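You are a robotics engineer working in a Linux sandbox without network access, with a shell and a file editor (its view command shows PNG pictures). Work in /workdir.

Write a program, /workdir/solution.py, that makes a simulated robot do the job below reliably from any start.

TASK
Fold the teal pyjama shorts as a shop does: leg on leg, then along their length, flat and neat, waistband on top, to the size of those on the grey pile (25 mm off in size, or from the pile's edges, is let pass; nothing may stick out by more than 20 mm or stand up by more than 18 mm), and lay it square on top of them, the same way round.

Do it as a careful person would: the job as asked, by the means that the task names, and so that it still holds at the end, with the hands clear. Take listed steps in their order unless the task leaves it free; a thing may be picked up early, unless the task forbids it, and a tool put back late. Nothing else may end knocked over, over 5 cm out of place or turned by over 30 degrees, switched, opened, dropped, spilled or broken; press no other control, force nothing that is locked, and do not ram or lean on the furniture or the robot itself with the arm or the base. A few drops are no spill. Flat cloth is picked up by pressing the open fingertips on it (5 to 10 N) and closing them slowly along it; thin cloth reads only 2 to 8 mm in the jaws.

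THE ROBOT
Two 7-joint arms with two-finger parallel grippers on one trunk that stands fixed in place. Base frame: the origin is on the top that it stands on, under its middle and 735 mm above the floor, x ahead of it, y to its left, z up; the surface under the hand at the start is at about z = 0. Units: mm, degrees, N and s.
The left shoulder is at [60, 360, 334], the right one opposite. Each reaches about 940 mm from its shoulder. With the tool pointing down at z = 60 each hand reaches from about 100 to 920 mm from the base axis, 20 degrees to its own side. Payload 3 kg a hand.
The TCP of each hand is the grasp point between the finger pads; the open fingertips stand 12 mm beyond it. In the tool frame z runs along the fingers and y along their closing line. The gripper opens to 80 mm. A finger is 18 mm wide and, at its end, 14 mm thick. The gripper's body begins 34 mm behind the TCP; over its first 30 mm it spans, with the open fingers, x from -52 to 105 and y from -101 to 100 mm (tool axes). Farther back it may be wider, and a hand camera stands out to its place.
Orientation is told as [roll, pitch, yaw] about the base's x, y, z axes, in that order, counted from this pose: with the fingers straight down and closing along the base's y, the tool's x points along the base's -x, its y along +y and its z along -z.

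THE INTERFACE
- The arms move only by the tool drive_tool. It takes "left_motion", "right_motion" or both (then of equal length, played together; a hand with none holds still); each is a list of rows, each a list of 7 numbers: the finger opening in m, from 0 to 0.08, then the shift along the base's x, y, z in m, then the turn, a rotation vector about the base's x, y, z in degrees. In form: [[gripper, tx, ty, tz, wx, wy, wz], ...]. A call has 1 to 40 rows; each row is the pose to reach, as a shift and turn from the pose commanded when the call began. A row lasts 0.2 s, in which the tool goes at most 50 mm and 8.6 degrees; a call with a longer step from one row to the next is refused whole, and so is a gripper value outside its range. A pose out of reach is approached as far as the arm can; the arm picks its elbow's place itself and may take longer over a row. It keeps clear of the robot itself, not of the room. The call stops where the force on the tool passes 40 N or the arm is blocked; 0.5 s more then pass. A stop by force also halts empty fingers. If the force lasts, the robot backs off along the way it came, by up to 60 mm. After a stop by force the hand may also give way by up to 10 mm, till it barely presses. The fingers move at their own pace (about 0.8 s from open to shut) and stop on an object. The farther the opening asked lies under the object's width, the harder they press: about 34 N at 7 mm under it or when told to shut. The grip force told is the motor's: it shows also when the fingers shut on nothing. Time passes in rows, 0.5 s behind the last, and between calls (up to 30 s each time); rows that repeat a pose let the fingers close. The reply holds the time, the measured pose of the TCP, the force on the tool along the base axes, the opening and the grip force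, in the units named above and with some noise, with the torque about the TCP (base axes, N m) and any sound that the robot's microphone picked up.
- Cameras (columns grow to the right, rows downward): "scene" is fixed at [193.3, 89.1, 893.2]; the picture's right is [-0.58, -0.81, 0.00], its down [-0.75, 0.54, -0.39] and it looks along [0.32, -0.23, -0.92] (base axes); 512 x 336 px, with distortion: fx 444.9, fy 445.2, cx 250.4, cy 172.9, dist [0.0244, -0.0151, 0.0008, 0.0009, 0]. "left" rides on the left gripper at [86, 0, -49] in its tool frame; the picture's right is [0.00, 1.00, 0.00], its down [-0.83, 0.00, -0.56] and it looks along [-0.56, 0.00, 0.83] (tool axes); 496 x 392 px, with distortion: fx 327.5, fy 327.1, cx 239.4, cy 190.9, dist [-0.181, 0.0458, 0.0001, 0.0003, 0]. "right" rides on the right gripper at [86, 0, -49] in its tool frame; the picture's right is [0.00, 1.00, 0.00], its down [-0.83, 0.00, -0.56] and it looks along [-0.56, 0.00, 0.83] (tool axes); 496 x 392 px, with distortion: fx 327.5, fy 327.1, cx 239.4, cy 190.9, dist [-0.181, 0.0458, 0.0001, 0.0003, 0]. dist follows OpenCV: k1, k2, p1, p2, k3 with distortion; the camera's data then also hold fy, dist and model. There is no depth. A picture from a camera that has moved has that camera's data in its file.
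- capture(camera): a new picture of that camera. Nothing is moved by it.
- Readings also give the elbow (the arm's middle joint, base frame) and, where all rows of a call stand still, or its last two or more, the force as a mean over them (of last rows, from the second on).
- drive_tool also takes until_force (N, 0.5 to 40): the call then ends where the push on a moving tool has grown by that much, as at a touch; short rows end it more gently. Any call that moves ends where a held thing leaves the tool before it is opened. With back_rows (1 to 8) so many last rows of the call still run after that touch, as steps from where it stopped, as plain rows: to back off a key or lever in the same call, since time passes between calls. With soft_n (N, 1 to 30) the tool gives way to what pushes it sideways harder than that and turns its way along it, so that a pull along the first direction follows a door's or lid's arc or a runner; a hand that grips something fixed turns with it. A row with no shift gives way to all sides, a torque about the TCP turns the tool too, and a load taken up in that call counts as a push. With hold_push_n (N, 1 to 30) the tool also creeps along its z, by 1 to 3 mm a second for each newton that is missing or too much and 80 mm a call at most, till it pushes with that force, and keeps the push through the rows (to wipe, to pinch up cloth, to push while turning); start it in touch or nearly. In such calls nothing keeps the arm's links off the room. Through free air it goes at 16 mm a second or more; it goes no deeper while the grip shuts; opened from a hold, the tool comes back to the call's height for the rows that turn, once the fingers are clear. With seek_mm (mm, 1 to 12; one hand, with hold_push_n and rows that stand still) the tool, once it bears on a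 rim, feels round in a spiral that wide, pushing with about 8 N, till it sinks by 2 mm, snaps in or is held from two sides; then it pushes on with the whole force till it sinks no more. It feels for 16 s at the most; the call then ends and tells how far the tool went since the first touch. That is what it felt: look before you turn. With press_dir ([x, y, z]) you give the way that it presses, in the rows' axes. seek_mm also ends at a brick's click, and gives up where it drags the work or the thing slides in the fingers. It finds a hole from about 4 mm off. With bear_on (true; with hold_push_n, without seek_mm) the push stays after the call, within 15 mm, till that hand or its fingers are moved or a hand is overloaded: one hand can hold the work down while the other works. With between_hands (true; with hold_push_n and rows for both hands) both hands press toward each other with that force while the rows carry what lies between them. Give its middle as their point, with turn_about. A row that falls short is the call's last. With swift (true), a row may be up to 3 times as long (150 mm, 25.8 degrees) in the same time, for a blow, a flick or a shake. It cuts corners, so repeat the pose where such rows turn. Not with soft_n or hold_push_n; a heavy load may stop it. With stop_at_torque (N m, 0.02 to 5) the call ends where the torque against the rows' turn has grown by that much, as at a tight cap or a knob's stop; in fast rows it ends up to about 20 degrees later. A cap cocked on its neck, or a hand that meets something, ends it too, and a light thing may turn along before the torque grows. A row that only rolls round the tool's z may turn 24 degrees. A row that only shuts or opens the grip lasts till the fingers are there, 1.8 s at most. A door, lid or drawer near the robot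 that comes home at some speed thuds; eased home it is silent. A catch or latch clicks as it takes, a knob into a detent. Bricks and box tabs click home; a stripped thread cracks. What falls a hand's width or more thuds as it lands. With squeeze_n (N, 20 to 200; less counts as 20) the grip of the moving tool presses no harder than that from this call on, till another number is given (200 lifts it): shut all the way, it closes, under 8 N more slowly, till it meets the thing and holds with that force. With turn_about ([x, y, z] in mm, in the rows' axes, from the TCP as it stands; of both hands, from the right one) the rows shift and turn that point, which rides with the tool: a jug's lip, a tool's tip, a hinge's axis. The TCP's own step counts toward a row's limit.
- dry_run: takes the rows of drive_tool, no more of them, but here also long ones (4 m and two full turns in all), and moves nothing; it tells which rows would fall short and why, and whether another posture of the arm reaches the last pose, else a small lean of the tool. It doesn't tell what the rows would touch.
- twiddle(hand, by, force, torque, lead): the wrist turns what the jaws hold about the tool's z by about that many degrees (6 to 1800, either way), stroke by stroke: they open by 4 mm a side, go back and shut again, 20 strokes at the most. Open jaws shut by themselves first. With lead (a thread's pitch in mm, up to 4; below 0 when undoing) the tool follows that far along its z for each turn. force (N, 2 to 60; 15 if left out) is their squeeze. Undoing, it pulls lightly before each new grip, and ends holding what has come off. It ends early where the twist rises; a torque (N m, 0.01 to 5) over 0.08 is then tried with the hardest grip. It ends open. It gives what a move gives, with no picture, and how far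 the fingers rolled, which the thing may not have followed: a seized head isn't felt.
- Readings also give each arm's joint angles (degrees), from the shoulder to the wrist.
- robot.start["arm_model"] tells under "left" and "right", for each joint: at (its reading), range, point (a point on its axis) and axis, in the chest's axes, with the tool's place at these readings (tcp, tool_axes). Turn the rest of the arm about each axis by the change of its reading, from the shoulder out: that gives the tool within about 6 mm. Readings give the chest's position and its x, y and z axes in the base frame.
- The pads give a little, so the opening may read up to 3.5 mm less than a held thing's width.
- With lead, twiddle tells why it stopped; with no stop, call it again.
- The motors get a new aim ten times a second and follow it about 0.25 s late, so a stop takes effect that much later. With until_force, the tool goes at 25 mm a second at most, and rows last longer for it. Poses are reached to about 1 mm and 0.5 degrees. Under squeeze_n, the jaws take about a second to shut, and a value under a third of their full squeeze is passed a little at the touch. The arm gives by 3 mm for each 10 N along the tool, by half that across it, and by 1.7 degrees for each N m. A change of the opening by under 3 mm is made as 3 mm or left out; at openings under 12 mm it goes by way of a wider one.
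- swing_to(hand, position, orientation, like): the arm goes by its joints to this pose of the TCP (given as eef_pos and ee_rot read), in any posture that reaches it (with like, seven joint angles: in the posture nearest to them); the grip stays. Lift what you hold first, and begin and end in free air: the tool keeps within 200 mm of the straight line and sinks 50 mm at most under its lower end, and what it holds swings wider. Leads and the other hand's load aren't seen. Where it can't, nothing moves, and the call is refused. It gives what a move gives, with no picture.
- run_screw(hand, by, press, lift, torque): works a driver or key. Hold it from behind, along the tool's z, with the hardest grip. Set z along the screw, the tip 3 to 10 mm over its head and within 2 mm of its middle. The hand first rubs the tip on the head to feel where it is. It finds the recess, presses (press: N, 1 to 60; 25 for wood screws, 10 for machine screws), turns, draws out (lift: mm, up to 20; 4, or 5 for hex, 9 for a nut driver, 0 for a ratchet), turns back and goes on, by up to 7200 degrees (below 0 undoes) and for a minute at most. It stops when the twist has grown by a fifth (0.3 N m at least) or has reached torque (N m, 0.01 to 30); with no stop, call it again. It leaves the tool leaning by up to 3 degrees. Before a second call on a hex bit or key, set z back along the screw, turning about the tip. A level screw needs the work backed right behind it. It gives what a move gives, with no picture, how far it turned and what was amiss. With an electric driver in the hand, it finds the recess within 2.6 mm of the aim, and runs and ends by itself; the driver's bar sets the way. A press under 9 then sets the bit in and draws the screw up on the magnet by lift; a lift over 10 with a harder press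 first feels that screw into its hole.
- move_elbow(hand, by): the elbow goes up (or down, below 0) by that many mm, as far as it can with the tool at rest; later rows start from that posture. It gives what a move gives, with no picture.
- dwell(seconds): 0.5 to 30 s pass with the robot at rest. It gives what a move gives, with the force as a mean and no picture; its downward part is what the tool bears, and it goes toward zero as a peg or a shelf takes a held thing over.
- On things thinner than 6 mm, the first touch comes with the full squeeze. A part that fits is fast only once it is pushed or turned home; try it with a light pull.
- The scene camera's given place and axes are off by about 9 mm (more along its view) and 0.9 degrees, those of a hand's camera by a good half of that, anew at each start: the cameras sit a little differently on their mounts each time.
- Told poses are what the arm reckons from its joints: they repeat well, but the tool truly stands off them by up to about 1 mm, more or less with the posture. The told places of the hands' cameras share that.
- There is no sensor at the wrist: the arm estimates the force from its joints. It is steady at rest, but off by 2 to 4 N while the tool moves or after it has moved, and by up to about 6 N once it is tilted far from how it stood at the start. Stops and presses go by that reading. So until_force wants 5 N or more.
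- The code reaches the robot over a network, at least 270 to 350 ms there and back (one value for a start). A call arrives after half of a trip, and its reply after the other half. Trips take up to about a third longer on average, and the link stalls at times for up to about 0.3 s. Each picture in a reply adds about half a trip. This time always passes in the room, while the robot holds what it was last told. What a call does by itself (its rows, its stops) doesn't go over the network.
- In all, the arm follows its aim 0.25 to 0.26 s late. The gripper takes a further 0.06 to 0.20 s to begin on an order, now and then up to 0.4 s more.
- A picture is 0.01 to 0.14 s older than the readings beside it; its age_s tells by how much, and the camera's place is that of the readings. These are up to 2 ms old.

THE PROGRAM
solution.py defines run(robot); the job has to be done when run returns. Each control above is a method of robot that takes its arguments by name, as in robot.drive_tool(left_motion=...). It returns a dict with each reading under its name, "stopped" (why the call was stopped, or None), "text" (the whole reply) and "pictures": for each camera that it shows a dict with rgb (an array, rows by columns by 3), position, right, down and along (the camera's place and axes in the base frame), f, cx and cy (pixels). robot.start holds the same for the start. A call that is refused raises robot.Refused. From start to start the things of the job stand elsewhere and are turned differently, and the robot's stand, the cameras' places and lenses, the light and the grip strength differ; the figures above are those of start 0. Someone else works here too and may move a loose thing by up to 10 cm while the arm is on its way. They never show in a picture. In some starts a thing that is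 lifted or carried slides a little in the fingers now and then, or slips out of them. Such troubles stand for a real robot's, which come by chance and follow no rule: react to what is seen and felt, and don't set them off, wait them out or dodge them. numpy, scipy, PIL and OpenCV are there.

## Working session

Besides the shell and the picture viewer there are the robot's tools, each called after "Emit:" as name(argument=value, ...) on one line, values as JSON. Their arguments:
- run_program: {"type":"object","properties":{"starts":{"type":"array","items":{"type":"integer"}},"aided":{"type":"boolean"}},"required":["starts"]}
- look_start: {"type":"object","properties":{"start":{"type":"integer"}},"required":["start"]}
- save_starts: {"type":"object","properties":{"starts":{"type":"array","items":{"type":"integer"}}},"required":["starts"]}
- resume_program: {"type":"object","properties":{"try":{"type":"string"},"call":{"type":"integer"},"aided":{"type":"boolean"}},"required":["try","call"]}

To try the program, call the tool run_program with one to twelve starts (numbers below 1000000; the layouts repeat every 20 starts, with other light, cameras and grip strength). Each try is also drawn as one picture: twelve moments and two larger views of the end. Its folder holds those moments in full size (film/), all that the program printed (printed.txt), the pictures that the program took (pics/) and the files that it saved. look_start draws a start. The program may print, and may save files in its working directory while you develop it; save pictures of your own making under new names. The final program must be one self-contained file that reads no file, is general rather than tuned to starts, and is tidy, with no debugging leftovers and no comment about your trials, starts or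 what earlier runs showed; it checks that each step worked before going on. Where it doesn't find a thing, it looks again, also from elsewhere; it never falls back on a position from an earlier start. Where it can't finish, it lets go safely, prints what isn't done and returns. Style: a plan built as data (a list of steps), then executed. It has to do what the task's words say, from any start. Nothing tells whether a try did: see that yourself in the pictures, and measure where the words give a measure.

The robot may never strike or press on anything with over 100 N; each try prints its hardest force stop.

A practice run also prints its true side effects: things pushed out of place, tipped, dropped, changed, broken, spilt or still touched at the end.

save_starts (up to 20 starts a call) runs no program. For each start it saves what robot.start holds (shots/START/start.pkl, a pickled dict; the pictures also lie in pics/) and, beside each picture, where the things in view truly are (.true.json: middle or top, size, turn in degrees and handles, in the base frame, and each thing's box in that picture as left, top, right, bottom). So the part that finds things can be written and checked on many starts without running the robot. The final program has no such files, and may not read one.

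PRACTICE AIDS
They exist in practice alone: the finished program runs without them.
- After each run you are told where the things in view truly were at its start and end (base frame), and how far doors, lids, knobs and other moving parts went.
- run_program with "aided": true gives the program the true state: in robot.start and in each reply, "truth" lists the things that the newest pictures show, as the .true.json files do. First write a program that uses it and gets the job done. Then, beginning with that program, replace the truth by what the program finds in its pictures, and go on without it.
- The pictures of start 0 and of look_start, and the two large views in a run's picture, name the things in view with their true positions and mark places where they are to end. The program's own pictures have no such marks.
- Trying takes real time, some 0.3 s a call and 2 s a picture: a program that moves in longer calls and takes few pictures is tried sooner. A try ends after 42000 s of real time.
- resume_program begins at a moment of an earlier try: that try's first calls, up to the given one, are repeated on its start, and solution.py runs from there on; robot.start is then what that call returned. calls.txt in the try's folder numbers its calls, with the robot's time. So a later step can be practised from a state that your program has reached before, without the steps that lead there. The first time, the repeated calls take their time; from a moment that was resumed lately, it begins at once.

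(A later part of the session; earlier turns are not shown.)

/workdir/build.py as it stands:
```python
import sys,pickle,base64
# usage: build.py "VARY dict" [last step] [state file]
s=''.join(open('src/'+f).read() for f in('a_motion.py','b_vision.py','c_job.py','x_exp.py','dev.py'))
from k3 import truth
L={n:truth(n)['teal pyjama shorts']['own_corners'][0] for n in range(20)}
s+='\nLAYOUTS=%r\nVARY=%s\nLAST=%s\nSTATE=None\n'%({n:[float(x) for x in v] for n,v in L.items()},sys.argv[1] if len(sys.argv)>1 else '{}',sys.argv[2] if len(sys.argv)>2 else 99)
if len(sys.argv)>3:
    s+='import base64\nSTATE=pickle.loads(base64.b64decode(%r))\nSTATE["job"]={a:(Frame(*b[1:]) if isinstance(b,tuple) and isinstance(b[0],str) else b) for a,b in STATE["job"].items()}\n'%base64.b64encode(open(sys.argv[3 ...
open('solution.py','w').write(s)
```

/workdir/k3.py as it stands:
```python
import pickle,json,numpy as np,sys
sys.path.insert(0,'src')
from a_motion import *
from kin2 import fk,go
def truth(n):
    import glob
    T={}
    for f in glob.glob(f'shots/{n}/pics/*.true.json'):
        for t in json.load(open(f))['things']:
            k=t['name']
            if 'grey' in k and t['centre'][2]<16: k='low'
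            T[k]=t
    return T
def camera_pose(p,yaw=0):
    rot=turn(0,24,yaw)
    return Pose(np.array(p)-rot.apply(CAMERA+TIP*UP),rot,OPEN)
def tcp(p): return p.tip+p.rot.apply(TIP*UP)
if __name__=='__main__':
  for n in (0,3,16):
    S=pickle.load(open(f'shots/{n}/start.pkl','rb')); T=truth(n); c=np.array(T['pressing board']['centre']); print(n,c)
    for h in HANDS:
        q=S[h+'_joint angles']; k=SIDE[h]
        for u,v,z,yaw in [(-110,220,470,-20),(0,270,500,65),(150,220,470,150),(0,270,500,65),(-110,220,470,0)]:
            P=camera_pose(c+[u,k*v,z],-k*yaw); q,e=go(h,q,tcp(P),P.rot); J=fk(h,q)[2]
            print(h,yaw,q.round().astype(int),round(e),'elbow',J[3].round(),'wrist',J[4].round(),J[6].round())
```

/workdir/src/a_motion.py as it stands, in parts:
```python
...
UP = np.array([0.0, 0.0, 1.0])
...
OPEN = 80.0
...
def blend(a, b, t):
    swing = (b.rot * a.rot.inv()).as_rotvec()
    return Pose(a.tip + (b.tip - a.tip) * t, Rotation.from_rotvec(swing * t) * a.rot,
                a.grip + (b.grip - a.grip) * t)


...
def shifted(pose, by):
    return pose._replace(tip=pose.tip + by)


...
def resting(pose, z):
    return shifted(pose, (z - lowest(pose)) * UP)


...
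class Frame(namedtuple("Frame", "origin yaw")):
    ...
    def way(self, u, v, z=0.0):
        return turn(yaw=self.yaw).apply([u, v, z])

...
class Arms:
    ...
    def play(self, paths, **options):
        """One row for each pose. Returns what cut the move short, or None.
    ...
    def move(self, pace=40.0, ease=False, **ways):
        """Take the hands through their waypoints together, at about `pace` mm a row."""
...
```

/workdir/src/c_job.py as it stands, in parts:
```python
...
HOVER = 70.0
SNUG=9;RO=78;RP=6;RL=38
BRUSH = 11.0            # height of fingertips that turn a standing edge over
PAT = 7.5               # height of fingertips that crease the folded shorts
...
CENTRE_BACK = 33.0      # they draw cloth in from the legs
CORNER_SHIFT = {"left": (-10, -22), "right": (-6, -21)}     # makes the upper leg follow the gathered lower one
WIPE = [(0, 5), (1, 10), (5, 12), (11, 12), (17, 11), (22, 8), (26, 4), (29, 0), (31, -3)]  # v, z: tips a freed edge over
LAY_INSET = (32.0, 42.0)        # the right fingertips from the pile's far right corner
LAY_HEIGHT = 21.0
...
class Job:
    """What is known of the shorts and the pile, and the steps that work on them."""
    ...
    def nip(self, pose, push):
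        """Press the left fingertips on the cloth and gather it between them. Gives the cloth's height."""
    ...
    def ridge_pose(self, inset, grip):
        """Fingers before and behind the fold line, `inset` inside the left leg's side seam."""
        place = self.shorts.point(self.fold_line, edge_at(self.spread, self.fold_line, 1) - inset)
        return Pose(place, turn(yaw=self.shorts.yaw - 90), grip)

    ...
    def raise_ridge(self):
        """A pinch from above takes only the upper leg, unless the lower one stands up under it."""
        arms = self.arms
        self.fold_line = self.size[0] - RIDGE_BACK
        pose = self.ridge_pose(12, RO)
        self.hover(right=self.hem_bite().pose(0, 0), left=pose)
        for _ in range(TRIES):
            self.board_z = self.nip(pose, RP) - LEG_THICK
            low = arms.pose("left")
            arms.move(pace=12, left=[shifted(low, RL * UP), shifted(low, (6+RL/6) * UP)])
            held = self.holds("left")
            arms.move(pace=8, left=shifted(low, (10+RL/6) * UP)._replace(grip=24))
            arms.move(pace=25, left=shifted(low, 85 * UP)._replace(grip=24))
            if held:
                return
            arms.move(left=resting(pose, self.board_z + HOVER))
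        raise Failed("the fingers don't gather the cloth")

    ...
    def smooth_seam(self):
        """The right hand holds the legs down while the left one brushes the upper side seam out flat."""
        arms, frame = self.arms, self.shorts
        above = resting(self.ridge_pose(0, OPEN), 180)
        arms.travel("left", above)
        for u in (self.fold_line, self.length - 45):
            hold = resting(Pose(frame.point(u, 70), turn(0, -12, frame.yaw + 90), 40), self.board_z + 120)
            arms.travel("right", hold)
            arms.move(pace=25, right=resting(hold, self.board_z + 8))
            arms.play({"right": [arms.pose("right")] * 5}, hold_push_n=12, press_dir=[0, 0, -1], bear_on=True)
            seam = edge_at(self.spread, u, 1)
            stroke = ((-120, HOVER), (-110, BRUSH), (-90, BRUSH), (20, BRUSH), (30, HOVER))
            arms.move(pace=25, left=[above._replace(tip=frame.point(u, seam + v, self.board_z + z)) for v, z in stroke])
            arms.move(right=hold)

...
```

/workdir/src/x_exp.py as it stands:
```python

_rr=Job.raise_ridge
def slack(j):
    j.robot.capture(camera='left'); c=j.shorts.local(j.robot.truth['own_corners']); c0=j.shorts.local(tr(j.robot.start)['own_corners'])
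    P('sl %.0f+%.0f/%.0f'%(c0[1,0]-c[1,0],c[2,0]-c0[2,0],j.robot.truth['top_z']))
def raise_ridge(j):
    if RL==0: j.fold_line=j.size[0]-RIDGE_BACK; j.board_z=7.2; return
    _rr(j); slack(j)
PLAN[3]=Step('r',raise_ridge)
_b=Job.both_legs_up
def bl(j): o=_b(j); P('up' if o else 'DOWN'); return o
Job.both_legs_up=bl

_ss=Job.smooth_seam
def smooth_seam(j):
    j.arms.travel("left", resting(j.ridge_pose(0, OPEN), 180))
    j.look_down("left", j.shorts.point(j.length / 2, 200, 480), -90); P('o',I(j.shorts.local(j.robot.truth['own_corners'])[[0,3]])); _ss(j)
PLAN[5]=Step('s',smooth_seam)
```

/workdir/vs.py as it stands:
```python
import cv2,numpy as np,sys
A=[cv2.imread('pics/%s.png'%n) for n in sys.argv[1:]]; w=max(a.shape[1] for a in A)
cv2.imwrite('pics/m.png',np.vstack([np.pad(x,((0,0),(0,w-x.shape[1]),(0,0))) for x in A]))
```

```bash
cd /workdir && sed -n 125,245p src/c_job.py; cat top.py; cat ld.py; cat outs.sh; cat fin.py; ls runs | tail -30
```

```text
        """With both legs lifted, the left camera sees bare board well inside the side seam's old place."""
        view = self.view("left")
        border = biggest_outline(tealness(view.rgb) < BARE)
        bare = self.shorts.local(view.unproject(border[view.clear(border)], self.board_z))
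        return any(edge_at(self.spread, u, 1) - v > 24 for u, v in bare if abs(u - self.fold_line) < 60)

    def drift(self, hand):
        """How far the cloth's edge under a hand lies from where it was last seen."""
        view = self.view(hand)
        border = view.teal_border()
        border = border[view.clear(border)]
        if not len(border):
            return np.inf
        edge = self.shorts.local(view.unproject(border, self.board_z + 7))
        return np.percentile(cKDTree(self.seen).query(edge)[0], 70)

    def hover(self, **poses):
        for hand, pose in poses.items():
            self.arms.travel(hand, resting(pose, self.board_z + HOVER))
        self.check_unmoved(*poses)

    def check_unmoved(self, *hands):
        if not self.just_seen and max(map(self.drift, hands)) > 15:
            raise Moved("the shorts keep being moved")
        self.just_seen = False

    def find_again(self):
        self.rise(200)
        self.shorts = follow(self.shorts, self.seen, self.see_shorts())
        self.just_seen = True

    # ------------------------------------------------------------ handling

    def rise(self, z):
        poses = {h: self.arms.pose(h) for h in HANDS}
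        self.arms.play({h: [shifted(p, max(0, z - p.tip[2]) * UP)] for h, p in poses.items()})

    def holds(self, *hands):
        return all(self.arms.grip[h] == 0 and self.arms.width(h) > HELD for h in hands)

    def let_go(self):
        """Set down whatever is held and take the hands clear."""
        poses = {h: self.arms.pose(h) for h in HANDS if self.holds(h)}
        if poses:
            low = {h: resting(p, min(lowest(p), self.pile_z + 30)) for h, p in poses.items()}
            self.arms.play({h: [p] for h, p in low.items()})
            self.arms.play({h: [self.arms.pose(h)._replace(grip=30)] for h in poses})
        self.rise(200)

    def scoop(self, **bites):
        """Pinch edges from the hover, a little deeper after each miss."""
        arms = self.arms
        for _ in range(TRIES):
            arms.move(pace=25, **{h: b._replace(rise=b.rise + 2).pose(0, self.board_z + 3) for h, b in bites.items()})
            floors = {h: arms.feel(h, 12) for h in bites}
            shuts = np.linspace(0, 1, int(min(b.depth + b.gap for b in bites.values()) / 3.4) + 1)
            paths = {h: [b.pose(shut, floors[h] + 0.4) for shut in shuts] for h, b in bites.items()}
            if arms.play(paths):
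                arms.move(pace=4, **{h: p[-1] for h, p in paths.items()})
            bites = {h: b._replace(depth=b.depth + 4) for h, b in bites.items() if not self.holds(h)}
            if not bites:
                return
            arms.move(**{h: [shifted(arms.pose(h), 5 * UP)._replace(grip=25), b.pose(0, self.board_z + 40)]
                         for h, b in bites.items()})
        raise Failed("the fingers don't get hold of the edge")

    def nip(self, pose, push):
        """Press the left fingertips on the cloth and gather it between them. Gives the cloth's height."""
        arms = self.arms
        arms.move(pace=25, left=resting(pose, self.board_z + 9))
        felt = arms.feel("left", 20)
        pose = arms.pose("left")
        grips = np.r_[[pose.grip] * 3, np.linspace(pose.grip, SNUG, int((pose.grip - SNUG) / 3.4) + 1)]
        arms.play({"left": [pose._replace(grip=g) for g in grips]}, hold_push_n=push, press_dir=[0, 0, -1])
        arms.finish_closing("left")
        return felt

    def ridge_pose(self, inset, grip):
        """Fingers before and behind the fold line, `inset` inside the left leg's side seam."""
        place = self.shorts.point(self.fold_line, edge_at(self.spread, self.fold_line, 1) - inset)
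        return Pose(place, turn(yaw=self.shorts.yaw - 90), grip)

    def seam_bite(self, u, yaw, rise):
        """A pinch at the right leg's side seam, with the hand unturned or turned half round."""
        return Bite(self.shorts.at(u, edge_at(self.spread, u, -1), yaw), 1 if yaw else -1, 28, 7, rise)

    def hem_bite(self):
        return self.seam_bite(self.length - 45, 0, 2.0)

    def waist_bite(self):
        """The pinch nearest to the waistband's right end that the left hand reaches."""
        for u, yaw in product(range(25, 100, 10), (0, -180)):
            bite = self.seam_bite(u, yaw, 3.6)
            way_down = [shifted(bite.pose(0, self.board_z + z), self.shorts.way(-8, 0)) for z in (110, 0)]
            if self.arms.reaches(left=way_down):
                return bite
        raise Failed("the left hand doesn't reach the waistband's right end")

    def arc(self, hand, edge, roll, pitch):
        """A hand's way with its corner, in stretches: up, over the middle line, open, over the freed edge, away."""
        frame, start = self.shorts, self.arms.pose(hand)
        place = frame.point(frame.local(edge.origin)[0], -frame.local(start.tip)[1]) + frame.way(*CORNER_SHIFT[hand])
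        end = resting(Pose(place, turn(roll) * turn(0, pitch, edge.yaw), 0), self.board_z + 10)
        rise = 0.44 * np.linalg.norm(end.tip - start.tip)
        over = [shifted(blend(start, end, (1 - np.cos(a)) / 2), rise * np.sin(a) * UP)
                for a in np.linspace(0, np.pi, 29)[1:]]
        loose = resting(end._replace(grip=16), self.board_z + 10)
        wipe = [shifted(loose, frame.way(0, v, z)) for v, z in WIPE]
        return [over[:2], over[2:9], over[9:], [blend(end, loose, t) for t in (0.25, 0.5, 0.75, 1)],
                wipe, [shifted(wipe[-1], z * UP) for z in (10, 22, 36, 50)]]

    def put_back(self, poses):
        """After a slip: return the cloth to where it was pinched, so that the step can begin anew."""
        self.arms.move(pace=20, **{h: [shifted(p, 40 * UP), shifted(p, 8 * UP)] for h, p in poses.items()})
        self.arms.move(pace=8, **{h: shifted(p, 14 * UP)._replace(grip=30) for h, p in poses.items()})
        raise Moved("the cloth keeps slipping out of the fingers")

    def bar(self, frame, u, v, z, lean, laid=0.0):
        """Poses of both hands with the fold line stretched between them; `laid` runs to 1 as it comes down."""
        return {"right": Pose(frame.point(u, v, z), turn(*lean, frame.yaw), 0),
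                "left": Pose(frame.point(u + 10 * laid, v + self.span, z - 10 * (1 - laid)),
# usage: top.py step idx [half] -> rectified views of the last batch
import sys,glob,os,pickle,json
exec(open('src/a_motion.py').read()+open('src/b_vision.py').read())
def load(f):
    d=json.load(open(f[:-4]+'.json')); d=d.get('camera',d) if isinstance(d.get('camera'),dict) else d
    d['rgb']=cv2.imread(f)[...,::-1]; return d
p=os.environ.get('B') or sorted(glob.glob('runs/*'))[-1].split('/')[1].split('_')[0]
ims=[]; half=sys.argv[1].startswith(('check_half','smooth','raise','align')); sc=float(os.environ.get('Z',0.72 if half else 0.95))
for d in sorted(glob.glob(f'runs/{p}_*'),key=lambda d:int(d.split('start')[1])):
    n=d.split('start')[1]
    if os.environ.get('S') and n not in os.environ['S'].split(','): continue
    caps=[l.split()[1] for l in open(d+'/log.txt') if ' cap ' in l]
    pics=[f for f in sorted(glob.glob(d+'/pics/*.png')) if '/000_' not in f][-len(caps):]
    c=[f for f,s in zip(pics,caps) if s.startswith(sys.argv[1]) and 'left' in f]
    if not c: continue
    J=pickle.load(open(max(glob.glob(d+'/state*.pkl'),key=lambda f:int(f.split('state')[1][:-4])),'rb'))['job']
    F=Frame(*J['shorts' if half else 'pile'][1:]); v=View(load(c[int(sys.argv[2])]),J['mounts']['left'])
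    u1,v1,z=(510,345,14) if half else (315,350,44)
    U,V=np.meshgrid(np.arange(u1,-38,-1/sc),np.arange(v1,-38,-1/sc),indexing='ij')
    xy=F.origin+U[...,None]*F.way(1,0)[:2]+V[...,None]*F.way(0,1)[:2]
    m=cv2.remap(cv2.imread(c[int(sys.argv[2])]),v.project(xy,z).astype('f4'),None,cv2.INTER_CUBIC)
    m=np.clip(m*1.45,0,255).astype('u1')
    if not half: cv2.rectangle(m,(int((v1-314)*sc),int((u1-277)*sc)),(int((v1+3)*sc),int((u1+1)*sc)),(0,0,255),1)
    ims.append(cv2.putText(m,n,(4,16),0,.55,(0,255,255),2))
cols=min(len(ims),1500//ims[0].shape[1])
cols=-(-len(ims)//-(-len(ims)//cols))
while len(ims)%cols: ims.append(ims[0]*0)
cv2.imwrite('pics/m.png',np.vstack([np.hstack(ims[i:i+cols]) for i in range(0,len(ims),cols)]))
import sys,glob,os,pickle,json
exec(open('src/a_motion.py').read()+open('src/b_vision.py').read())
def load(f):
    d=json.load(open(f[:-4]+'.json')); d=d.get('camera',d) if isinstance(d.get('camera'),dict) else d
    d['rgb']=cv2.imread(f)[...,::-1]; return d
def runs(p): return sorted(glob.glob(f'runs/{p}*'),key=lambda d:int(d.split('start')[1]))
def job(d):
    J=pickle.load(open(max(glob.glob(d+'/state*.pkl'),key=lambda f:int(f.split('state')[1][:-4])),'rb'))['job']
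    return {a:(Frame(*b[1:]) if isinstance(b,tuple) and isinstance(b[0],str) else b) for a,b in J.items()}
def views(d,step):
    caps=[l.split()[1] for l in open(d+'/log.txt') if ' cap ' in l]; J=job(d)
    pics=[f for f in sorted(glob.glob(d+'/pics/*.png')) if '/000_' not in f][-len(caps):]
    return [View(load(f),J['mounts']['left' if 'left' in f else 'right']) for f,s in zip(pics,caps) if s.startswith(step)]
cd /workdir; date; p=$(ls -d runs/* | tail -1 | cut -d_ -f1); for d in $(ls -dv ${p}_*); do echo "${d#*start} $(cat $d/out.txt)"; done
if [ -n "$1" ]; then for d in $(ls -dv ${p}_*); do ls $d/pics/*$1.png | tail -${2:-1} | head -${3:-1}; done | xargs python3 mont.py; fi
# usage: fin.py batch[,batch] -> end views with the pile's outline
exec(open('ld.py').read())
sc=float(os.environ.get('Z',0.75)); ims=[]
for d in sum((runs(p) for p in sys.argv[1].split(',')),[]):
    J=job(d); n=d.split('start')[1]
    if J['folded'] is None or os.environ.get('S') and n not in os.environ['S'].split(','): continue
    F=J['pile']; o=J['shape'] if 'shape' in J else F.local(grey_patch(views(d,'find_pile')[-1:],J['pile_z']-2).outline)
    v=(views(d,'check_square') or views(d,'check_laid'))[-1]; u1,v1=312,348
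    U,V=np.meshgrid(np.arange(u1,-28,-1/sc),np.arange(v1,-28,-1/sc),indexing='ij')
    m=cv2.remap(v.rgb[...,::-1].copy(),v.project(F.origin+U[...,None]*F.way(1,0)[:2]+V[...,None]*F.way(0,1)[:2],42).astype('f4'),None,cv2.INTER_CUBIC)
    m=np.clip((2*m-cv2.GaussianBlur(m,(0,0),1.5))*150/np.median(m[...,1]),0,255).astype('u1')
    cv2.polylines(m,[(([u1,v1]-o)[:,::-1]*sc).astype('i4')],True,(0,0,255),1)
    ims.append(cv2.putText(m,n,(4,16),0,.55,(255,0,0),2))
cols=min(len(ims),1500//ims[0].shape[1]); cols=-(-len(ims)//-(-len(ims)//cols))
while len(ims)%cols: ims.append(ims[0]*0)
cv2.imwrite('pics/m.png',np.vstack([np.hstack(ims[i:i+cols]) for i in range(0,len(ims),cols)]))
044_start88
044_start89
044_start90
044_start91
044_start92
044_start94
045_start80
045_start81
045_start83
045_start86
045_start88
045_start89
045_start90
045_start91
045_start92
045_start94
045_start96
045_start98
046_start80
046_start81
046_start83
046_start86
046_start88
046_start89
046_start90
046_start91
046_start92
046_start94
046_start96
046_start98
```

```bash
cd /workdir && ls runs/046_start80/ runs/046_start80/pics | head -60; Z=0.62 python3 top.py smooth 0; diff <(sed -n '/def arc/,/def put_back/p' src/c_job_040.py) <(sed -n '/def arc/,/def put_back/p' src/c_job.py); for d in runs/046_*; do echo "${d#*start} $(cat $d/out.txt)"; done
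```

```text
runs/046_start80/:
calls.txt
film
film.png
log.txt
out.txt
pics
printed.txt
solution.py
state0.pkl
state1.pkl
state10.pkl
state11.pkl
state12.pkl
state13.pkl
state14.pkl
state15.pkl
state2.pkl
state3.pkl
state4.pkl
state5.pkl
state6.pkl
state7.pkl
state8.pkl
state9.pkl

runs/046_start80/pics:
000_left.json
000_left.png
000_right.json
000_right.png
000_scene.json
000_scene.png
002_left.json
002_left.png
003_right.json
003_right.png
006_left.json
006_left.png
007_right.json
007_right.png
009_left.json
009_left.png
010_right.json
010_right.png
014_left.json
014_left.png
018_left.json
018_left.png
030_right.json
030_right.png
031_left.json
031_left.png
043_left.json
043_left.png
053_left.json
053_left.png
054_right.json
054_right.png
078_left.json
2c2
<         """A hand's way with its corner, in stretches: up, over the middle line, open, out from under it, away."""
---
>         """A hand's way with its corner, in stretches: up, over the middle line, open, over the freed edge, away."""
10,12c10,12
<         wiped = shifted(loose, frame.way(0, 30, -2))
<         release = ((end, loose), (loose, wiped), (wiped, shifted(wiped, 50 * UP)))
<         return [over[:2], over[2:9], over[9:]] + [[blend(a, b, t) for t in (0.25, 0.5, 0.75, 1)] for a, b in release]
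---
>         wipe = [shifted(loose, frame.way(0, v, z)) for v, z in WIPE]
>         return [over[:2], over[2:9], over[9:], [blend(end, loose, t) for t in (0.25, 0.5, 0.75, 1)],
>                 wipe, [shifted(wipe[-1], z * UP) for z in (10, 22, 36, 50)]]
80 {'CORNER_SHIFT': {'left': (-10, -15), 'right': (-6, -17)}} nip 2.1 sl 29+1/30 sc 8.4 6.3 o 457,321 -11,189 half 82 450,354 445,325 0,201 -14,198 a0.51
  sc 6.7 nip 4.6 up take 100 4.6 3.6 D40 peak 53 u170/54 c 88,335 67,300 -5,184 5,215 n 10,20 EXC check_square 189 Failed("the shorts don't match the pile's edges") [961, 858, 852]
81  nip 2.6 sl 33+8/37 sc 7.7 8.8 o 445,325 -13,172 half 89 441,331 442,326 8,203 -13,174 a0.49
  sc 3.7 nip 8.8 up take 107 6.6 3.5 D32 peak 53 u263/56 c 108,307 81,318 -7,192 -5,183 n 4,-6
83  nip 3.2 sl 30+11/37 sc 8.3 3.9 o 456,321 -10,181 half 84 455,336 441,327 8,205 -10,188 a0.48
  sc 10.1 nip 5.3 up take 102 5.3 10.1 D32 peak 45 u223/58 c 88,315 72,317 3,203 5,205 n 6,10
86  nip 2.5 sl 33+10/38 sc 8.3 2.2 o 460,309 -6,170 half 82 447,355 440,325 10,204 -12,194 a0.50
  sc 6.1 nip 5.0 up take 100 5.0 3.6 D32 peak 44 u264/53 c 87,331 68,292 -0,186 -4,200 n 8,5
88 {'CORNER_SHIFT': {'left': (-10, -15), 'right': (-6, -17)}} nip 2.8 sl 32+9/37 sc 8.7 2.2 o 459,278 -8,182 half 84 449,354 441,326 8,203 -11,198 a0.50
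  sc 6.7 nip 6.2 up take 102 5.6 3.9 D32 peak 49 u259/54 c 87,327 66,295 1,190 4,213 n 10,17 EXC check_square 190 Failed("the shorts don't match the pile's edges") [961, 858, 852]
89 {'CORNER_SHIFT': {'left': (-10, -15), 'right': (-6, -17)}} nip 2.8 sl 30+11/37 sc 9.0 2.8 o 458,320 -13,187 half 82 450,344 442,325 10,204 -13,191 a0.49
  sc 3.9 nip 6.2 up take 100 6.2 3.9 D48 peak 53 u264/55 c 93,318 69,296 -3,193 3,205 n 6,10
90 {'CORNER_SHIFT': {'left': (-10, -15), 'right': (-6, -17)}} nip 2.8 sl 31+10/37 sc 8.8 1.9 o 465,299 -9,181 half 81 459,335 443,326 10,204 -10,192 a0.49
  sc 6.6 nip 5.4 up take 99 5.3 4.6 D56 peak 55 u251/57 c 90,284 66,294 2,193 6,201 n 8,4
91  nip 2.4 sl 29+2/30 sc 8.2 2.0 o 459,273 -9,179 half 83 442,331 446,323 -1,201 -7,191 a0.48
  sc 6.1 nip 7.8 up take 102 5.1 3.7 D32 peak 69 u187/71 peak 66 u169/68 peak 67 u217/69 EXC check_flat 235 Failed('part of the shorts still stands up') [961, 858, 844]
92 {'CORNER_SHIFT': {'left': (-10, -15), 'right': (-6, -17)}} nip 2.9 sl 32+10/38 sc 7.9 4.1 o 445,269 -6,181 half 83 441,354 442,326 8,205 -8,195 a0.51
  sc 6.1 nip 7.6 up take 101 7.6 4.0 D40 peak 51 u229/57 c 102,325 75,298 0,189 -2,198 n 11,4 EXC check_square 190 Failed("the shorts don't match the pile's edges") [961, 858, 852]
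94 {'CORNER_SHIFT': {'left': (-10, -15), 'right': (-6, -17)}} nip 4.4 sl 34+7/38 sc 8.0 7.2 o 457,306 -9,183 half 84 452,341 442,328 8,204 -11,192 a0.49
  hv9 sc 8.4 nip 6.0 up take 103 5.2 4.8 D64 peak 57 u189/57 c 93,319 70,305 -1,200 5,203 n 10,7
96  nip 10.6 sl 29+10/33 sc 2.6 2.7 o 463,292 -4,181  STOP 79 smooth_seam 7 (right hand): the force on the tool EXC smooth_seam 79 Failed('stopped in row 7 (right hand): the force on the tool passed its limit at 49 N (the readings are from after the stop); the commanded pose is now the measured one') [961, 858, 913, 743, 155]
98  nip 6.7 sl 32+10/37 sc 8.1 2.0 o 460,312 -8,174 half 82 446,352 440,325 9,203 -13,195 a0.50
  sc 6.1 nip 6.1 up take 100 4.9 3.5 D32 peak 49 u12/53 c 93,323 69,288 1,194 4,213 n 4,18
```

View /workdir/pics/m.png

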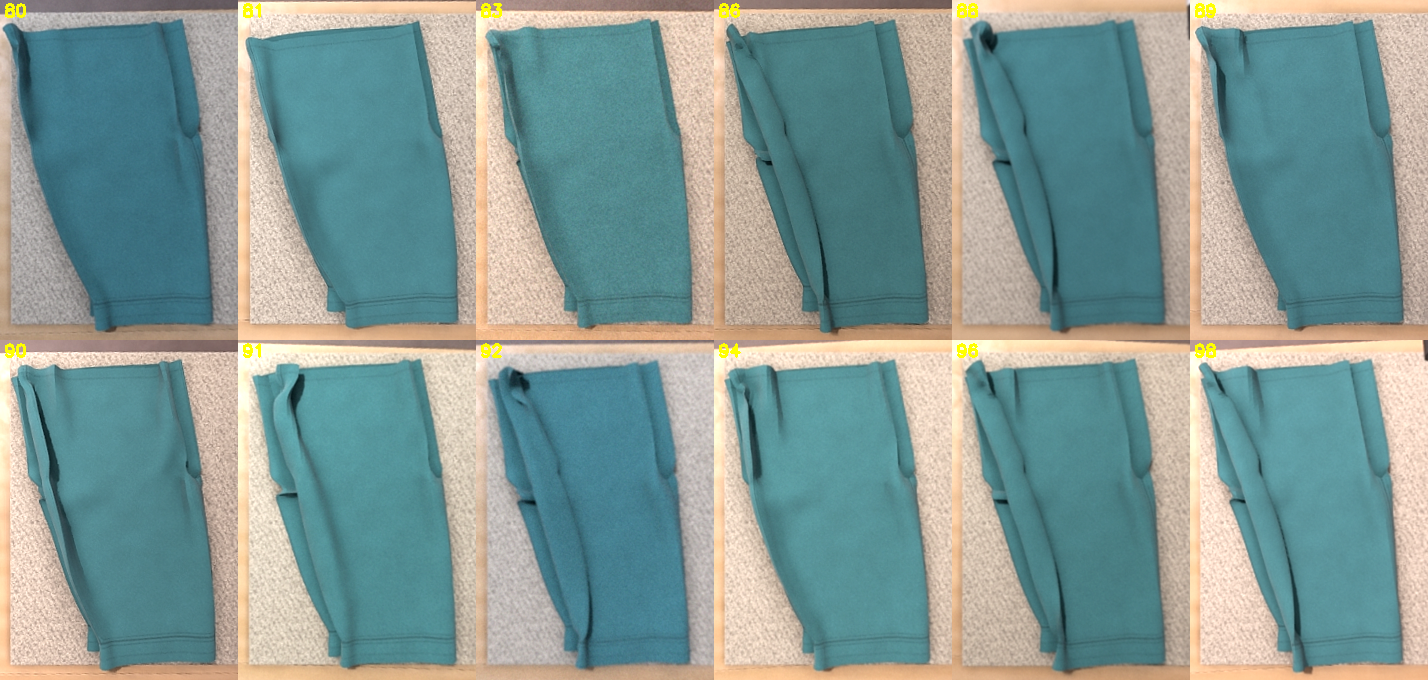

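```bash
cd /workdir && cp src/c_job.py src/c_job_046.py && python3 - <<'E'
s=open('src/c_job.py').read()
s=s.replace('''WIPE = [(0, 5), (1, 10), (5, 12), (11, 12), (17, 11), (22, 8), (26, 4), (29, 0), (31, -3)]  # v, z: tips a freed edge over
''','''GLIDE = {"left": 0.62, "right": 0.62}   # from this share of its way a corner comes down straight, not to drag the leg
''')
s=s.replace('''        over = [shifted(blend(start, end, (1 - np.cos(a)) / 2), rise * np.sin(a) * UP)
                for a in np.linspace(0, np.pi, 29)[1:]]
''','''        shares = (1 - np.cos(np.linspace(0, np.pi, 35)[1:])) / 2
        bowed = np.minimum(shares, GLIDE[hand])
        heights = 2 * rise * np.sqrt(bowed / (1 - bowed)) * (1 - shares)
        over = [shifted(blend(start, end, t), z * UP) for t, z in zip(shares, heights)]
''')
s=s.replace('''        wipe = [shifted(loose, frame.way(0, v, z)) for v, z in WIPE]
        return [over[:2], over[2:9], over[9:], [blend(end, loose, t) for t in (0.25, 0.5, 0.75, 1)],
                wipe, [shifted(wipe[-1], z * UP) for z in (10, 22, 36, 50)]]
''','''        wiped = shifted(loose, frame.way(0, 30, -2))
        release = ((end, loose), (loose, wiped), (wiped, shifted(wiped, 50 * UP)))
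        return [over[:3], over[3:11], over[11:]] + [[blend(a, b, t) for t in (0.25, 0.5, 0.75, 1)] for a, b in release]
''')
s=s.replace('''            arms.move(pace=25, right=resting(hold, self.board_z + 8))
''','''            arms.play({"right": [resting(hold, self.board_z + z) for z in (90, 60, 36, 22, 14, 11)]})
''')
s=s.replace('''SNUG=9;RO=78;RP=6;RL=38
''','''SNUG = 9.0              # the opening down to which pressing fingers gather cloth
''')
s=s.replace('self.ridge_pose(12, RO)','self.ridge_pose(12, OPEN - 2)').replace('self.nip(pose, RP)','self.nip(pose, 6)').replace('RL * UP','38 * UP').replace('(6+RL/6) * UP','12 * UP').replace('(10+RL/6) * UP','16 * UP')
s=s.replace('"right": (-6, -21)}','"right": (-6, -15)}')
open('src/c_job.py','w').write(s)
x=open('src/x_exp.py').read()
x=x[x.index('_b=Job.both_legs_up'):]
open('src/x_exp.py','w').write(x)
E
python3 build.py "{**{k:dict(GLIDE=dict(left=.56,right=.56)) for k in (0,6,11,16)},**{k:dict(GLIDE=dict(left=.63,right=.63)) for k in (1,8,12,18)},**{k:dict(GLIDE=dict(left=.72,right=.72)) for k in (3,9,10,14)}}" 6 && python3 mock.py "[0]" | tail -5
```

```text
draw_home       | l err 0 ey 408 lim j2 32 j6 77 | r err 0 ey 287 lim j2 20 j6 5
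check_laid      | l err 0 ey 388 lim j2 48 j6 102
pat_edges       | l err 0 ey 364 lim j4 11 j6 13
check_flat      | l err 0 ey 468 lim j4 13 j6 26 | r err 0 ey 287 lim j6 44 j6 11
check_square    | l err 0 ey 461 lim j4 20 j6 52
```

Emit:
run_program(starts=[80,81,83,86,88,89,90,91,92,94,96,98], aided=true)

```text
start 80: the program ran to its end; ended at 144 s after 81 calls; force stops 0; side effects: none; picture: runs/047_start80/film.png
truly, at the start (base frame, mm): teal pyjama shorts middle [464.0, -69.0, 10.0], its own corners (two of the hem, then the upper outer ends) [[696.0, -391.0, 13.0], [708.0, 244.0, 13.0], [227.0, 135.0, 14.0], [219.0, -258.0, 18.0]], the middle of its top edge [222.0, -64.0, 9.0], 100% lying open; folded grey shorts middle [507.0, 490.0, 24.0], turned 97.0 degrees; folded grey shorts middle [514.0, 488.0, 8.0], turned 95.0 degrees; pressing board middle [462.0, -69.0, 4.0], turned 89.0 degrees
truly, at the end (base frame, mm): teal pyjama shorts middle [463.0, 69.0, 13.0], its own corners (two of the hem, then the upper outer ends) [[691.0, 235.0, 28.0], [675.0, 254.0, 13.0], [235.0, 140.0, 11.0], [222.0, 106.0, 23.0]], the middle of its top edge [225.0, -60.0, 9.0], 51% lying open; pressing board middle [462.0, -69.0, 4.0], turned 89.0 degrees

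start 81: the program ran to its end; ended at 155 s after 89 calls; force stops 0; side effects: none; picture: runs/047_start81/film.png
truly, at the start (base frame, mm): teal pyjama shorts middle [448.0, -98.0, 10.0], its own corners (two of the hem, then the upper outer ends) [[686.0, -416.0, 13.0], [686.0, 219.0, 13.0], [207.0, 101.0, 14.0], [207.0, -293.0, 18.0]], the middle of its top edge [206.0, -98.0, 9.0], 100% lying open; pressing board middle [446.0, -98.0, 4.0], turned 90.0 degrees
truly, at the end (base frame, mm): teal pyjama shorts middle [447.0, 36.0, 13.0], its own corners (two of the hem, then the upper outer ends) [[671.0, 205.0, 23.0], [653.0, 229.0, 13.0], [228.0, 111.0, 11.0], [203.0, 64.0, 16.0]], the middle of its top edge [214.0, -87.0, 9.0], 51% lying open; pressing board middle [446.0, -98.0, 4.0], turned 90.0 degrees

start 83: the program ran to its end; ended at 140 s after 80 calls; force stops 0; side effects: none; picture: runs/047_start83/film.png
truly, at the start (base frame, mm): teal pyjama shorts middle [416.0, -34.0, 10.0], its own corners (two of the hem, then the upper outer ends) [[656.0, -350.0, 13.0], [652.0, 284.0, 13.0], [173.0, 163.0, 14.0], [176.0, -231.0, 18.0]], the middle of its top edge [174.0, -36.0, 9.0], 100% lying open; pressing board middle [414.0, -34.0, 4.0], turned 90.0 degrees; folded grey shorts middle [467.0, 507.0, 24.0], turned 98.0 degrees; folded grey shorts middle [473.0, 504.0, 8.0], turned 96.0 degrees
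truly, at the end (base frame, mm): teal pyjama shorts middle [412.0, 99.0, 12.0], its own corners (two of the hem, then the upper outer ends) [[639.0, 267.0, 23.0], [622.0, 291.0, 18.0], [184.0, 169.0, 11.0], [168.0, 127.0, 20.0]], the middle of its top edge [178.0, -31.0, 9.0], 51% lying open; pressing board middle [414.0, -34.0, 4.0], turned 90.0 degrees

start 86: the program ran to its end; ended at 147 s after 81 calls; force stops 0; side effects: none; picture: runs/047_start86/film.png
truly, at the start (base frame, mm): teal pyjama shorts middle [462.0, -20.0, 10.0], its own corners (two of the hem, then the upper outer ends) [[700.0, -337.0, 13.0], [700.0, 297.0, 13.0], [220.0, 178.0, 14.0], [221.0, -215.0, 18.0]], the middle of its top edge [220.0, -20.0, 9.0], 100% lying open; pressing board middle [460.0, -20.0, 4.0], turned 90.0 degrees; folded grey shorts middle [496.0, 523.0, 24.0], turned 89.0 degrees; folded grey shorts middle [504.0, 523.0, 8.0], turned 87.0 degrees
truly, at the end (base frame, mm): teal pyjama shorts middle [458.0, 110.0, 12.0], its own corners (two of the hem, then the upper outer ends) [[680.0, 262.0, 28.0], [667.0, 306.0, 18.0], [230.0, 184.0, 11.0], [215.0, 138.0, 24.0]], the middle of its top edge [223.0, -16.0, 9.0], 53% lying open; pressing board middle [460.0, -20.0, 4.0], turned 90.0 degrees

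start 88: the program ran to its end; ended at 150 s after 82 calls; force stops 0; side effects: none; picture: runs/047_start88/film.png
truly, at the start (base frame, mm): teal pyjama shorts middle [431.0, -106.0, 10.0], its own corners (two of the hem, then the upper outer ends) [[663.0, -428.0, 13.0], [676.0, 206.0, 13.0], [194.0, 97.0, 14.0], [187.0, -296.0, 18.0]], the middle of its top edge [190.0, -102.0, 9.0], 100% lying open; pressing board middle [430.0, -106.0, 4.0], turned 89.0 degrees; folded grey shorts middle [518.0, 451.0, 24.0], turned 89.0 degrees; folded grey shorts middle [526.0, 450.0, 8.0], turned 86.0 degrees
truly, at the end (base frame, mm): teal pyjama shorts middle [431.0, 30.0, 12.0], its own corners (two of the hem, then the upper outer ends) [[653.0, 196.0, 28.0], [645.0, 217.0, 11.0], [204.0, 102.0, 11.0], [188.0, 63.0, 24.0]], the middle of its top edge [194.0, -98.0, 9.0], 50% lying open; pressing board middle [430.0, -106.0, 4.0], turned 89.0 degrees

start 89: the program ran to its end; ended at 142 s after 80 calls; force stops 0; side effects: none; picture: runs/047_start89/film.png
truly, at the start (base frame, mm): teal pyjama shorts middle [437.0, -50.0, 10.0], its own corners (two of the hem, then the upper outer ends) [[679.0, -364.0, 13.0], [671.0, 270.0, 13.0], [193.0, 146.0, 14.0], [199.0, -248.0, 18.0]], the middle of its top edge [195.0, -53.0, 9.0], 100% lying open; folded grey shorts middle [502.0, 503.0, 24.0], turned 98.0 degrees; folded grey shorts middle [508.0, 500.0, 8.0], turned 96.0 degrees; pressing board middle [435.0, -50.0, 4.0], turned 91.0 degrees
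truly, at the end (base frame, mm): teal pyjama shorts middle [432.0, 85.0, 12.0], its own corners (two of the hem, then the upper outer ends) [[656.0, 258.0, 24.0], [640.0, 279.0, 14.0], [203.0, 151.0, 11.0], [188.0, 113.0, 18.0]], the middle of its top edge [198.0, -49.0, 9.0], 51% lying open; pressing board middle [435.0, -50.0, 4.0], turned 91.0 degrees

start 90: the program ran to its end; ended at 155 s after 80 calls; force stops 0; side effects: none; picture: runs/047_start90/film.png
truly, at the start (base frame, mm): teal pyjama shorts middle [469.0, -49.0, 10.0], its own corners (two of the hem, then the upper outer ends) [[707.0, -367.0, 13.0], [708.0, 268.0, 13.0], [228.0, 150.0, 14.0], [228.0, -243.0, 18.0]], the middle of its top edge [227.0, -48.0, 9.0], 100% lying open; folded grey shorts middle [504.0, 504.0, 24.0], turned 101.0 degrees; pressing board middle [467.0, -49.0, 4.0], turned 90.0 degrees; folded grey shorts middle [510.0, 500.0, 8.0], turned 98.0 degrees
truly, at the end (base frame, mm): teal pyjama shorts middle [465.0, 87.0, 12.0], its own corners (two of the hem, then the upper outer ends) [[691.0, 254.0, 25.0], [677.0, 278.0, 12.0], [238.0, 156.0, 10.0], [222.0, 116.0, 21.0]], the middle of its top edge [231.0, -44.0, 9.0], 51% lying open; pressing board middle [467.0, -49.0, 4.0], turned 90.0 degrees

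start 91: the program ran to its end; ended at 157 s after 80 calls; force stops 0; side effects: none; picture: runs/047_start91/film.png
truly, at the start (base frame, mm): teal pyjama shorts middle [463.0, -47.0, 10.0], its own corners (two of the hem, then the upper outer ends) [[711.0, -357.0, 13.0], [691.0, 277.0, 13.0], [215.0, 144.0, 14.0], [228.0, -250.0, 18.0]], the middle of its top edge [221.0, -55.0, 9.0], 100% lying open; pressing board middle [461.0, -47.0, 4.0], turned 92.0 degrees; folded grey shorts middle [517.0, 510.0, 24.0], turned 87.0 degrees; folded grey shorts middle [525.0, 507.0, 8.0], turned 84.0 degrees
truly, at the end (base frame, mm): teal pyjama shorts middle [456.0, 83.0, 12.0], its own corners (two of the hem, then the upper outer ends) [[673.0, 243.0, 27.0], [659.0, 283.0, 17.0], [228.0, 152.0, 11.0], [213.0, 101.0, 21.0]], the middle of its top edge [226.0, -48.0, 9.0], 52% lying open; pressing board middle [461.0, -47.0, 4.0], turned 92.0 degrees

start 92: the program ran to its end; ended at 152 s after 80 calls; force stops 0; side effects: none; picture: runs/047_start92/film.png
truly, at the start (base frame, mm): teal pyjama shorts middle [452.0, -59.0, 10.0], its own corners (two of the hem, then the upper outer ends) [[688.0, -378.0, 13.0], [692.0, 256.0, 13.0], [212.0, 141.0, 14.0], [210.0, -252.0, 18.0]], the middle of its top edge [210.0, -58.0, 9.0], 100% lying open; pressing board middle [450.0, -59.0, 4.0], turned 90.0 degrees; folded grey shorts middle [509.0, 495.0, 24.0], turned 97.0 degrees; folded grey shorts middle [515.0, 493.0, 8.0], turned 95.0 degrees
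truly, at the end (base frame, mm): teal pyjama shorts middle [449.0, 74.0, 12.0], its own corners (two of the hem, then the upper outer ends) [[675.0, 239.0, 21.0], [659.0, 266.0, 17.0], [221.0, 147.0, 11.0], [205.0, 102.0, 18.0]], the middle of its top edge [213.0, -53.0, 9.0], 52% lying open; pressing board middle [450.0, -59.0, 4.0], turned 90.0 degrees

start 94: the program ran to its end; ended at 163 s after 83 calls; force stops 0; side effects: none; picture: runs/047_start94/film.png
truly, at the start (base frame, mm): teal pyjama shorts middle [443.0, -54.0, 10.0], its own corners (two of the hem, then the upper outer ends) [[661.0, -386.0, 13.0], [700.0, 248.0, 13.0], [214.0, 159.0, 14.0], [190.0, -234.0, 18.0]], the middle of its top edge [201.0, -39.0, 9.0], 100% lying open; pressing board middle [441.0, -54.0, 4.0], turned 86.0 degrees; folded grey shorts middle [532.0, 526.0, 24.0], turned 92.0 degrees; folded grey shorts middle [540.0, 527.0, 8.0], turned 90.0 degrees
truly, at the end (base frame, mm): teal pyjama shorts middle [446.0, 79.0, 12.0], its own corners (two of the hem, then the upper outer ends) [[683.0, 227.0, 20.0], [668.0, 259.0, 15.0], [223.0, 163.0, 11.0], [205.0, 121.0, 21.0]], the middle of its top edge [204.0, -36.0, 9.0], 51% lying open; pressing board middle [441.0, -54.0, 4.0], turned 86.0 degrees

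start 96: the program ran to its end; ended at 127 s after 76 calls; force stops 0; side effects: none; picture: runs/047_start96/film.png
truly, at the start (base frame, mm): teal pyjama shorts middle [453.0, -169.0, 10.0], its own corners (two of the hem, then the upper outer ends) [[705.0, -476.0, 13.0], [677.0, 158.0, 13.0], [203.0, 18.0, 14.0], [221.0, -375.0, 18.0]], the middle of its top edge [212.0, -180.0, 9.0], 100% lying open; pressing board middle [451.0, -169.0, 4.0], turned 93.0 degrees; folded grey shorts middle [456.0, 402.0, 24.0], turned 86.0 degrees; folded grey shorts middle [464.0, 397.0, 8.0], turned 83.0 degrees
truly, at the end (base frame, mm): teal pyjama shorts middle [444.0, -38.0, 13.0], its own corners (two of the hem, then the upper outer ends) [[657.0, 136.0, 24.0], [647.0, 165.0, 12.0], [212.0, 23.0, 11.0], [199.0, -21.0, 25.0]], the middle of its top edge [214.0, -176.0, 9.0], 52% lying open; pressing board middle [451.0, -169.0, 4.0], turned 93.0 degrees; folded grey shorts middle [456.0, 402.0, 24.0], turned 86.0 degrees; folded grey shorts middle [464.0, 397.0, 8.0], turned 83.0 degrees

start 98: the program ran to its end; ended at 155 s after 81 calls; force stops 0; side effects: none; picture: runs/047_start98/film.png
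truly, at the start (base frame, mm): teal pyjama shorts middle [448.0, -61.0, 10.0], its own corners (two of the hem, then the upper outer ends) [[668.0, -391.0, 13.0], [704.0, 243.0, 13.0], [218.0, 151.0, 14.0], [197.0, -242.0, 18.0]], the middle of its top edge [207.0, -47.0, 9.0], 100% lying open; pressing board middle [446.0, -61.0, 4.0], turned 87.0 degrees; folded grey shorts middle [448.0, 497.0, 24.0], turned 95.0 degrees
truly, at the end (base frame, mm): teal pyjama shorts middle [452.0, 79.0, 13.0], its own corners (two of the hem, then the upper outer ends) [[681.0, 239.0, 34.0], [673.0, 254.0, 11.0], [231.0, 157.0, 10.0], [211.0, 124.0, 18.0]], the middle of its top edge [211.0, -42.0, 9.0], 50% lying open; pressing board middle [446.0, -61.0, 4.0], turned 87.0 degrees
```

```bash
cd /workdir && for d in runs/047_*; do echo "${d#*start} $(cat $d/out.txt | sed "s/.*'right': //")"; done | grep -v '^ *$'; Z=0.55 python3 top.py smooth 0; cp pics/m.png pics/m1.png; Z=0.55 python3 top.py check_half 0; python3 vs.py m1 m
```

```text
80 0.56}} nip 2.7 sc 8.4 2.3 o 460,309 -8,165 half 81 461,309 444,328 7,204 -5,170 a0.50
81 0.63}} nip 3.1 sc 2.6 2.4 o 459,303 -6,161 half 89 463,302 445,326 20,209 -5,162 a0.50
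83 0.72}} nip 6.9 sc 8.3 6.7  REACH 53 fold_legs 
left hand row 4 (row 4: the arm would meet the robot's body; short by 11
 o 463,303 -9,162 half 80 463,302 447,326 8,205 -8,163 a0.50
86 0.56}} nip 2.9 sc 7.6 2.2 o 458,281 -7,157 half 81 459,282 446,326 9,204 -6,158 a0.51
88 0.63}} nip 2.8 sc 8.7 2.0 o 453,305 -7,159 half 82 456,306 448,327 9,203 -6,163 a0.49
89 0.72}} nip 4.5 sc 7.6 2.2 o 461,304 -8,166 half 80 462,304 446,325 8,203 -8,166 a0.50
90 0.72}} nip 2.8 sc 8.8 6.3 o 461,299 -7,160 half 80 462,303 448,327 9,204 -7,164 a0.49
91 0.56}} nip 2.7 sc 8.2 2.7 o 456,282 -7,155 half 80 458,285 445,325 10,206 -6,156 a0.51
92 0.63}} nip 4.0 sc 7.9 6.7 o 460,301 -8,159 half 80 461,299 445,326 8,205 -8,160 a0.51
94 0.72}} nip 3.6 sc 8.8 2.0 o 464,296 -8,158 half 83 464,296 447,327 9,204 -7,161 a0.50
96 0.56}} nip 9.9 sc 8.5 4.6 o 457,297 -8,159  REACH 75 smooth_seam 
left hand row 6 (row 6: the arm would meet the other arm; short by 11.0 
 EXC smooth_seam 75 Failed('a pose is out of reach') [954, 860, 906, 745, 155]
98 0.63}} nip 2.6 sc 7.2 2.3 o 456,307 -8,165 half 81 455,312 446,327 11,204 -8,170 a0.48
```

View /workdir/pics/m.png

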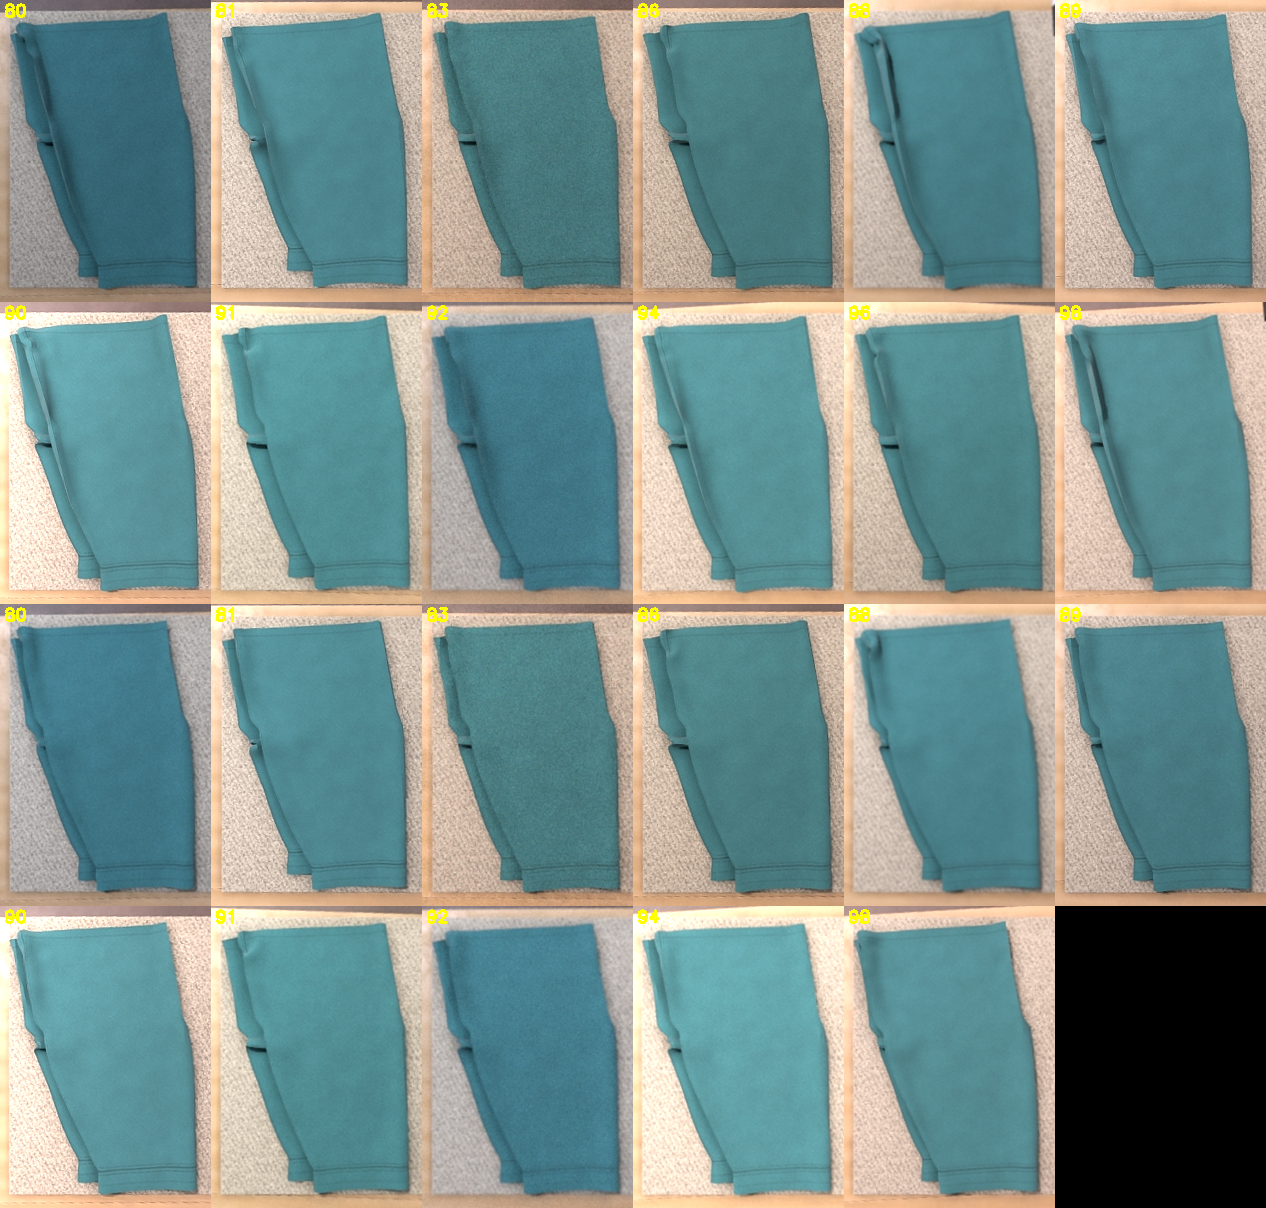

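```bash
cd /workdir && grep -v dry runs/047_start96/log.txt | sed -n 60,76p | cut -c1-210; grep -v dry runs/047_start83/log.txt | sed -n 50,57p | cut -c1-230
```

```text
62 smooth_seam drive_tool t 108.8  | l 437 250 192.3 r 0 0 -90 f -0 -1 -1 w 79.6 e 371 | r 555 -184 342.4 r 0 -0 0 f 1 2 -0 w 80.0 e -342
64 smooth_seam drive_tool t 112.0  | l 436 249 192.6 r 0 0 -90 f -0 -1 -1 w 79.6 e 371 | r 437 33 140.9 r -0 -12 90 f 1 0 -1 w 39.6 e -259
65 smooth_seam drive_tool t 114.0  | l 436 249 192.6 r 0 0 -90 f -0 -1 -1 w 79.6 e 371 | r 438 31 32.3 r 0 -12 90 f 1 -0 -0 w 39.6 e -217
66 smooth_seam drive_tool t 115.8  | l 436 249 192.7 r 0 0 -90 f -0 -1 -1 w 79.6 e 371 | r 438 32 24.6 r 0 -12 90 f -4 -4 15 w 39.6 e -214
67 smooth_seam drive_tool t 120.4  | l 436 279 89.3 r -0 -0 -90 f 0 -2 -2 w 79.6 e 344 | r 438 32 24.7 r 0 -12 90 f -2 -3 12 w 39.6 e -214
68 smooth_seam drive_tool t 121.8  | l 436 278 88.8 r -0 -0 -90 f 0 -2 -2 w 79.6 e 344 | r 436 32 136.5 r 0 -12 90 f 1 1 -1 w 39.6 e -257
70 smooth_seam drive_tool t 123.7  | l 436 278 88.9 r -0 -0 -90 f -0 -1 -1 w 79.6 e 344 | r 610 33 140.2 r 0 -12 90 f 0 1 -0 w 39.6 e -238
71 smooth_seam drive_tool t 125.6  | l 436 278 88.9 r -0 -0 -90 f -0 -1 -1 w 79.6 e 344 | r 609 33 32.6 r -0 -12 90 f 0 -1 -0 w 39.6 e -220
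```

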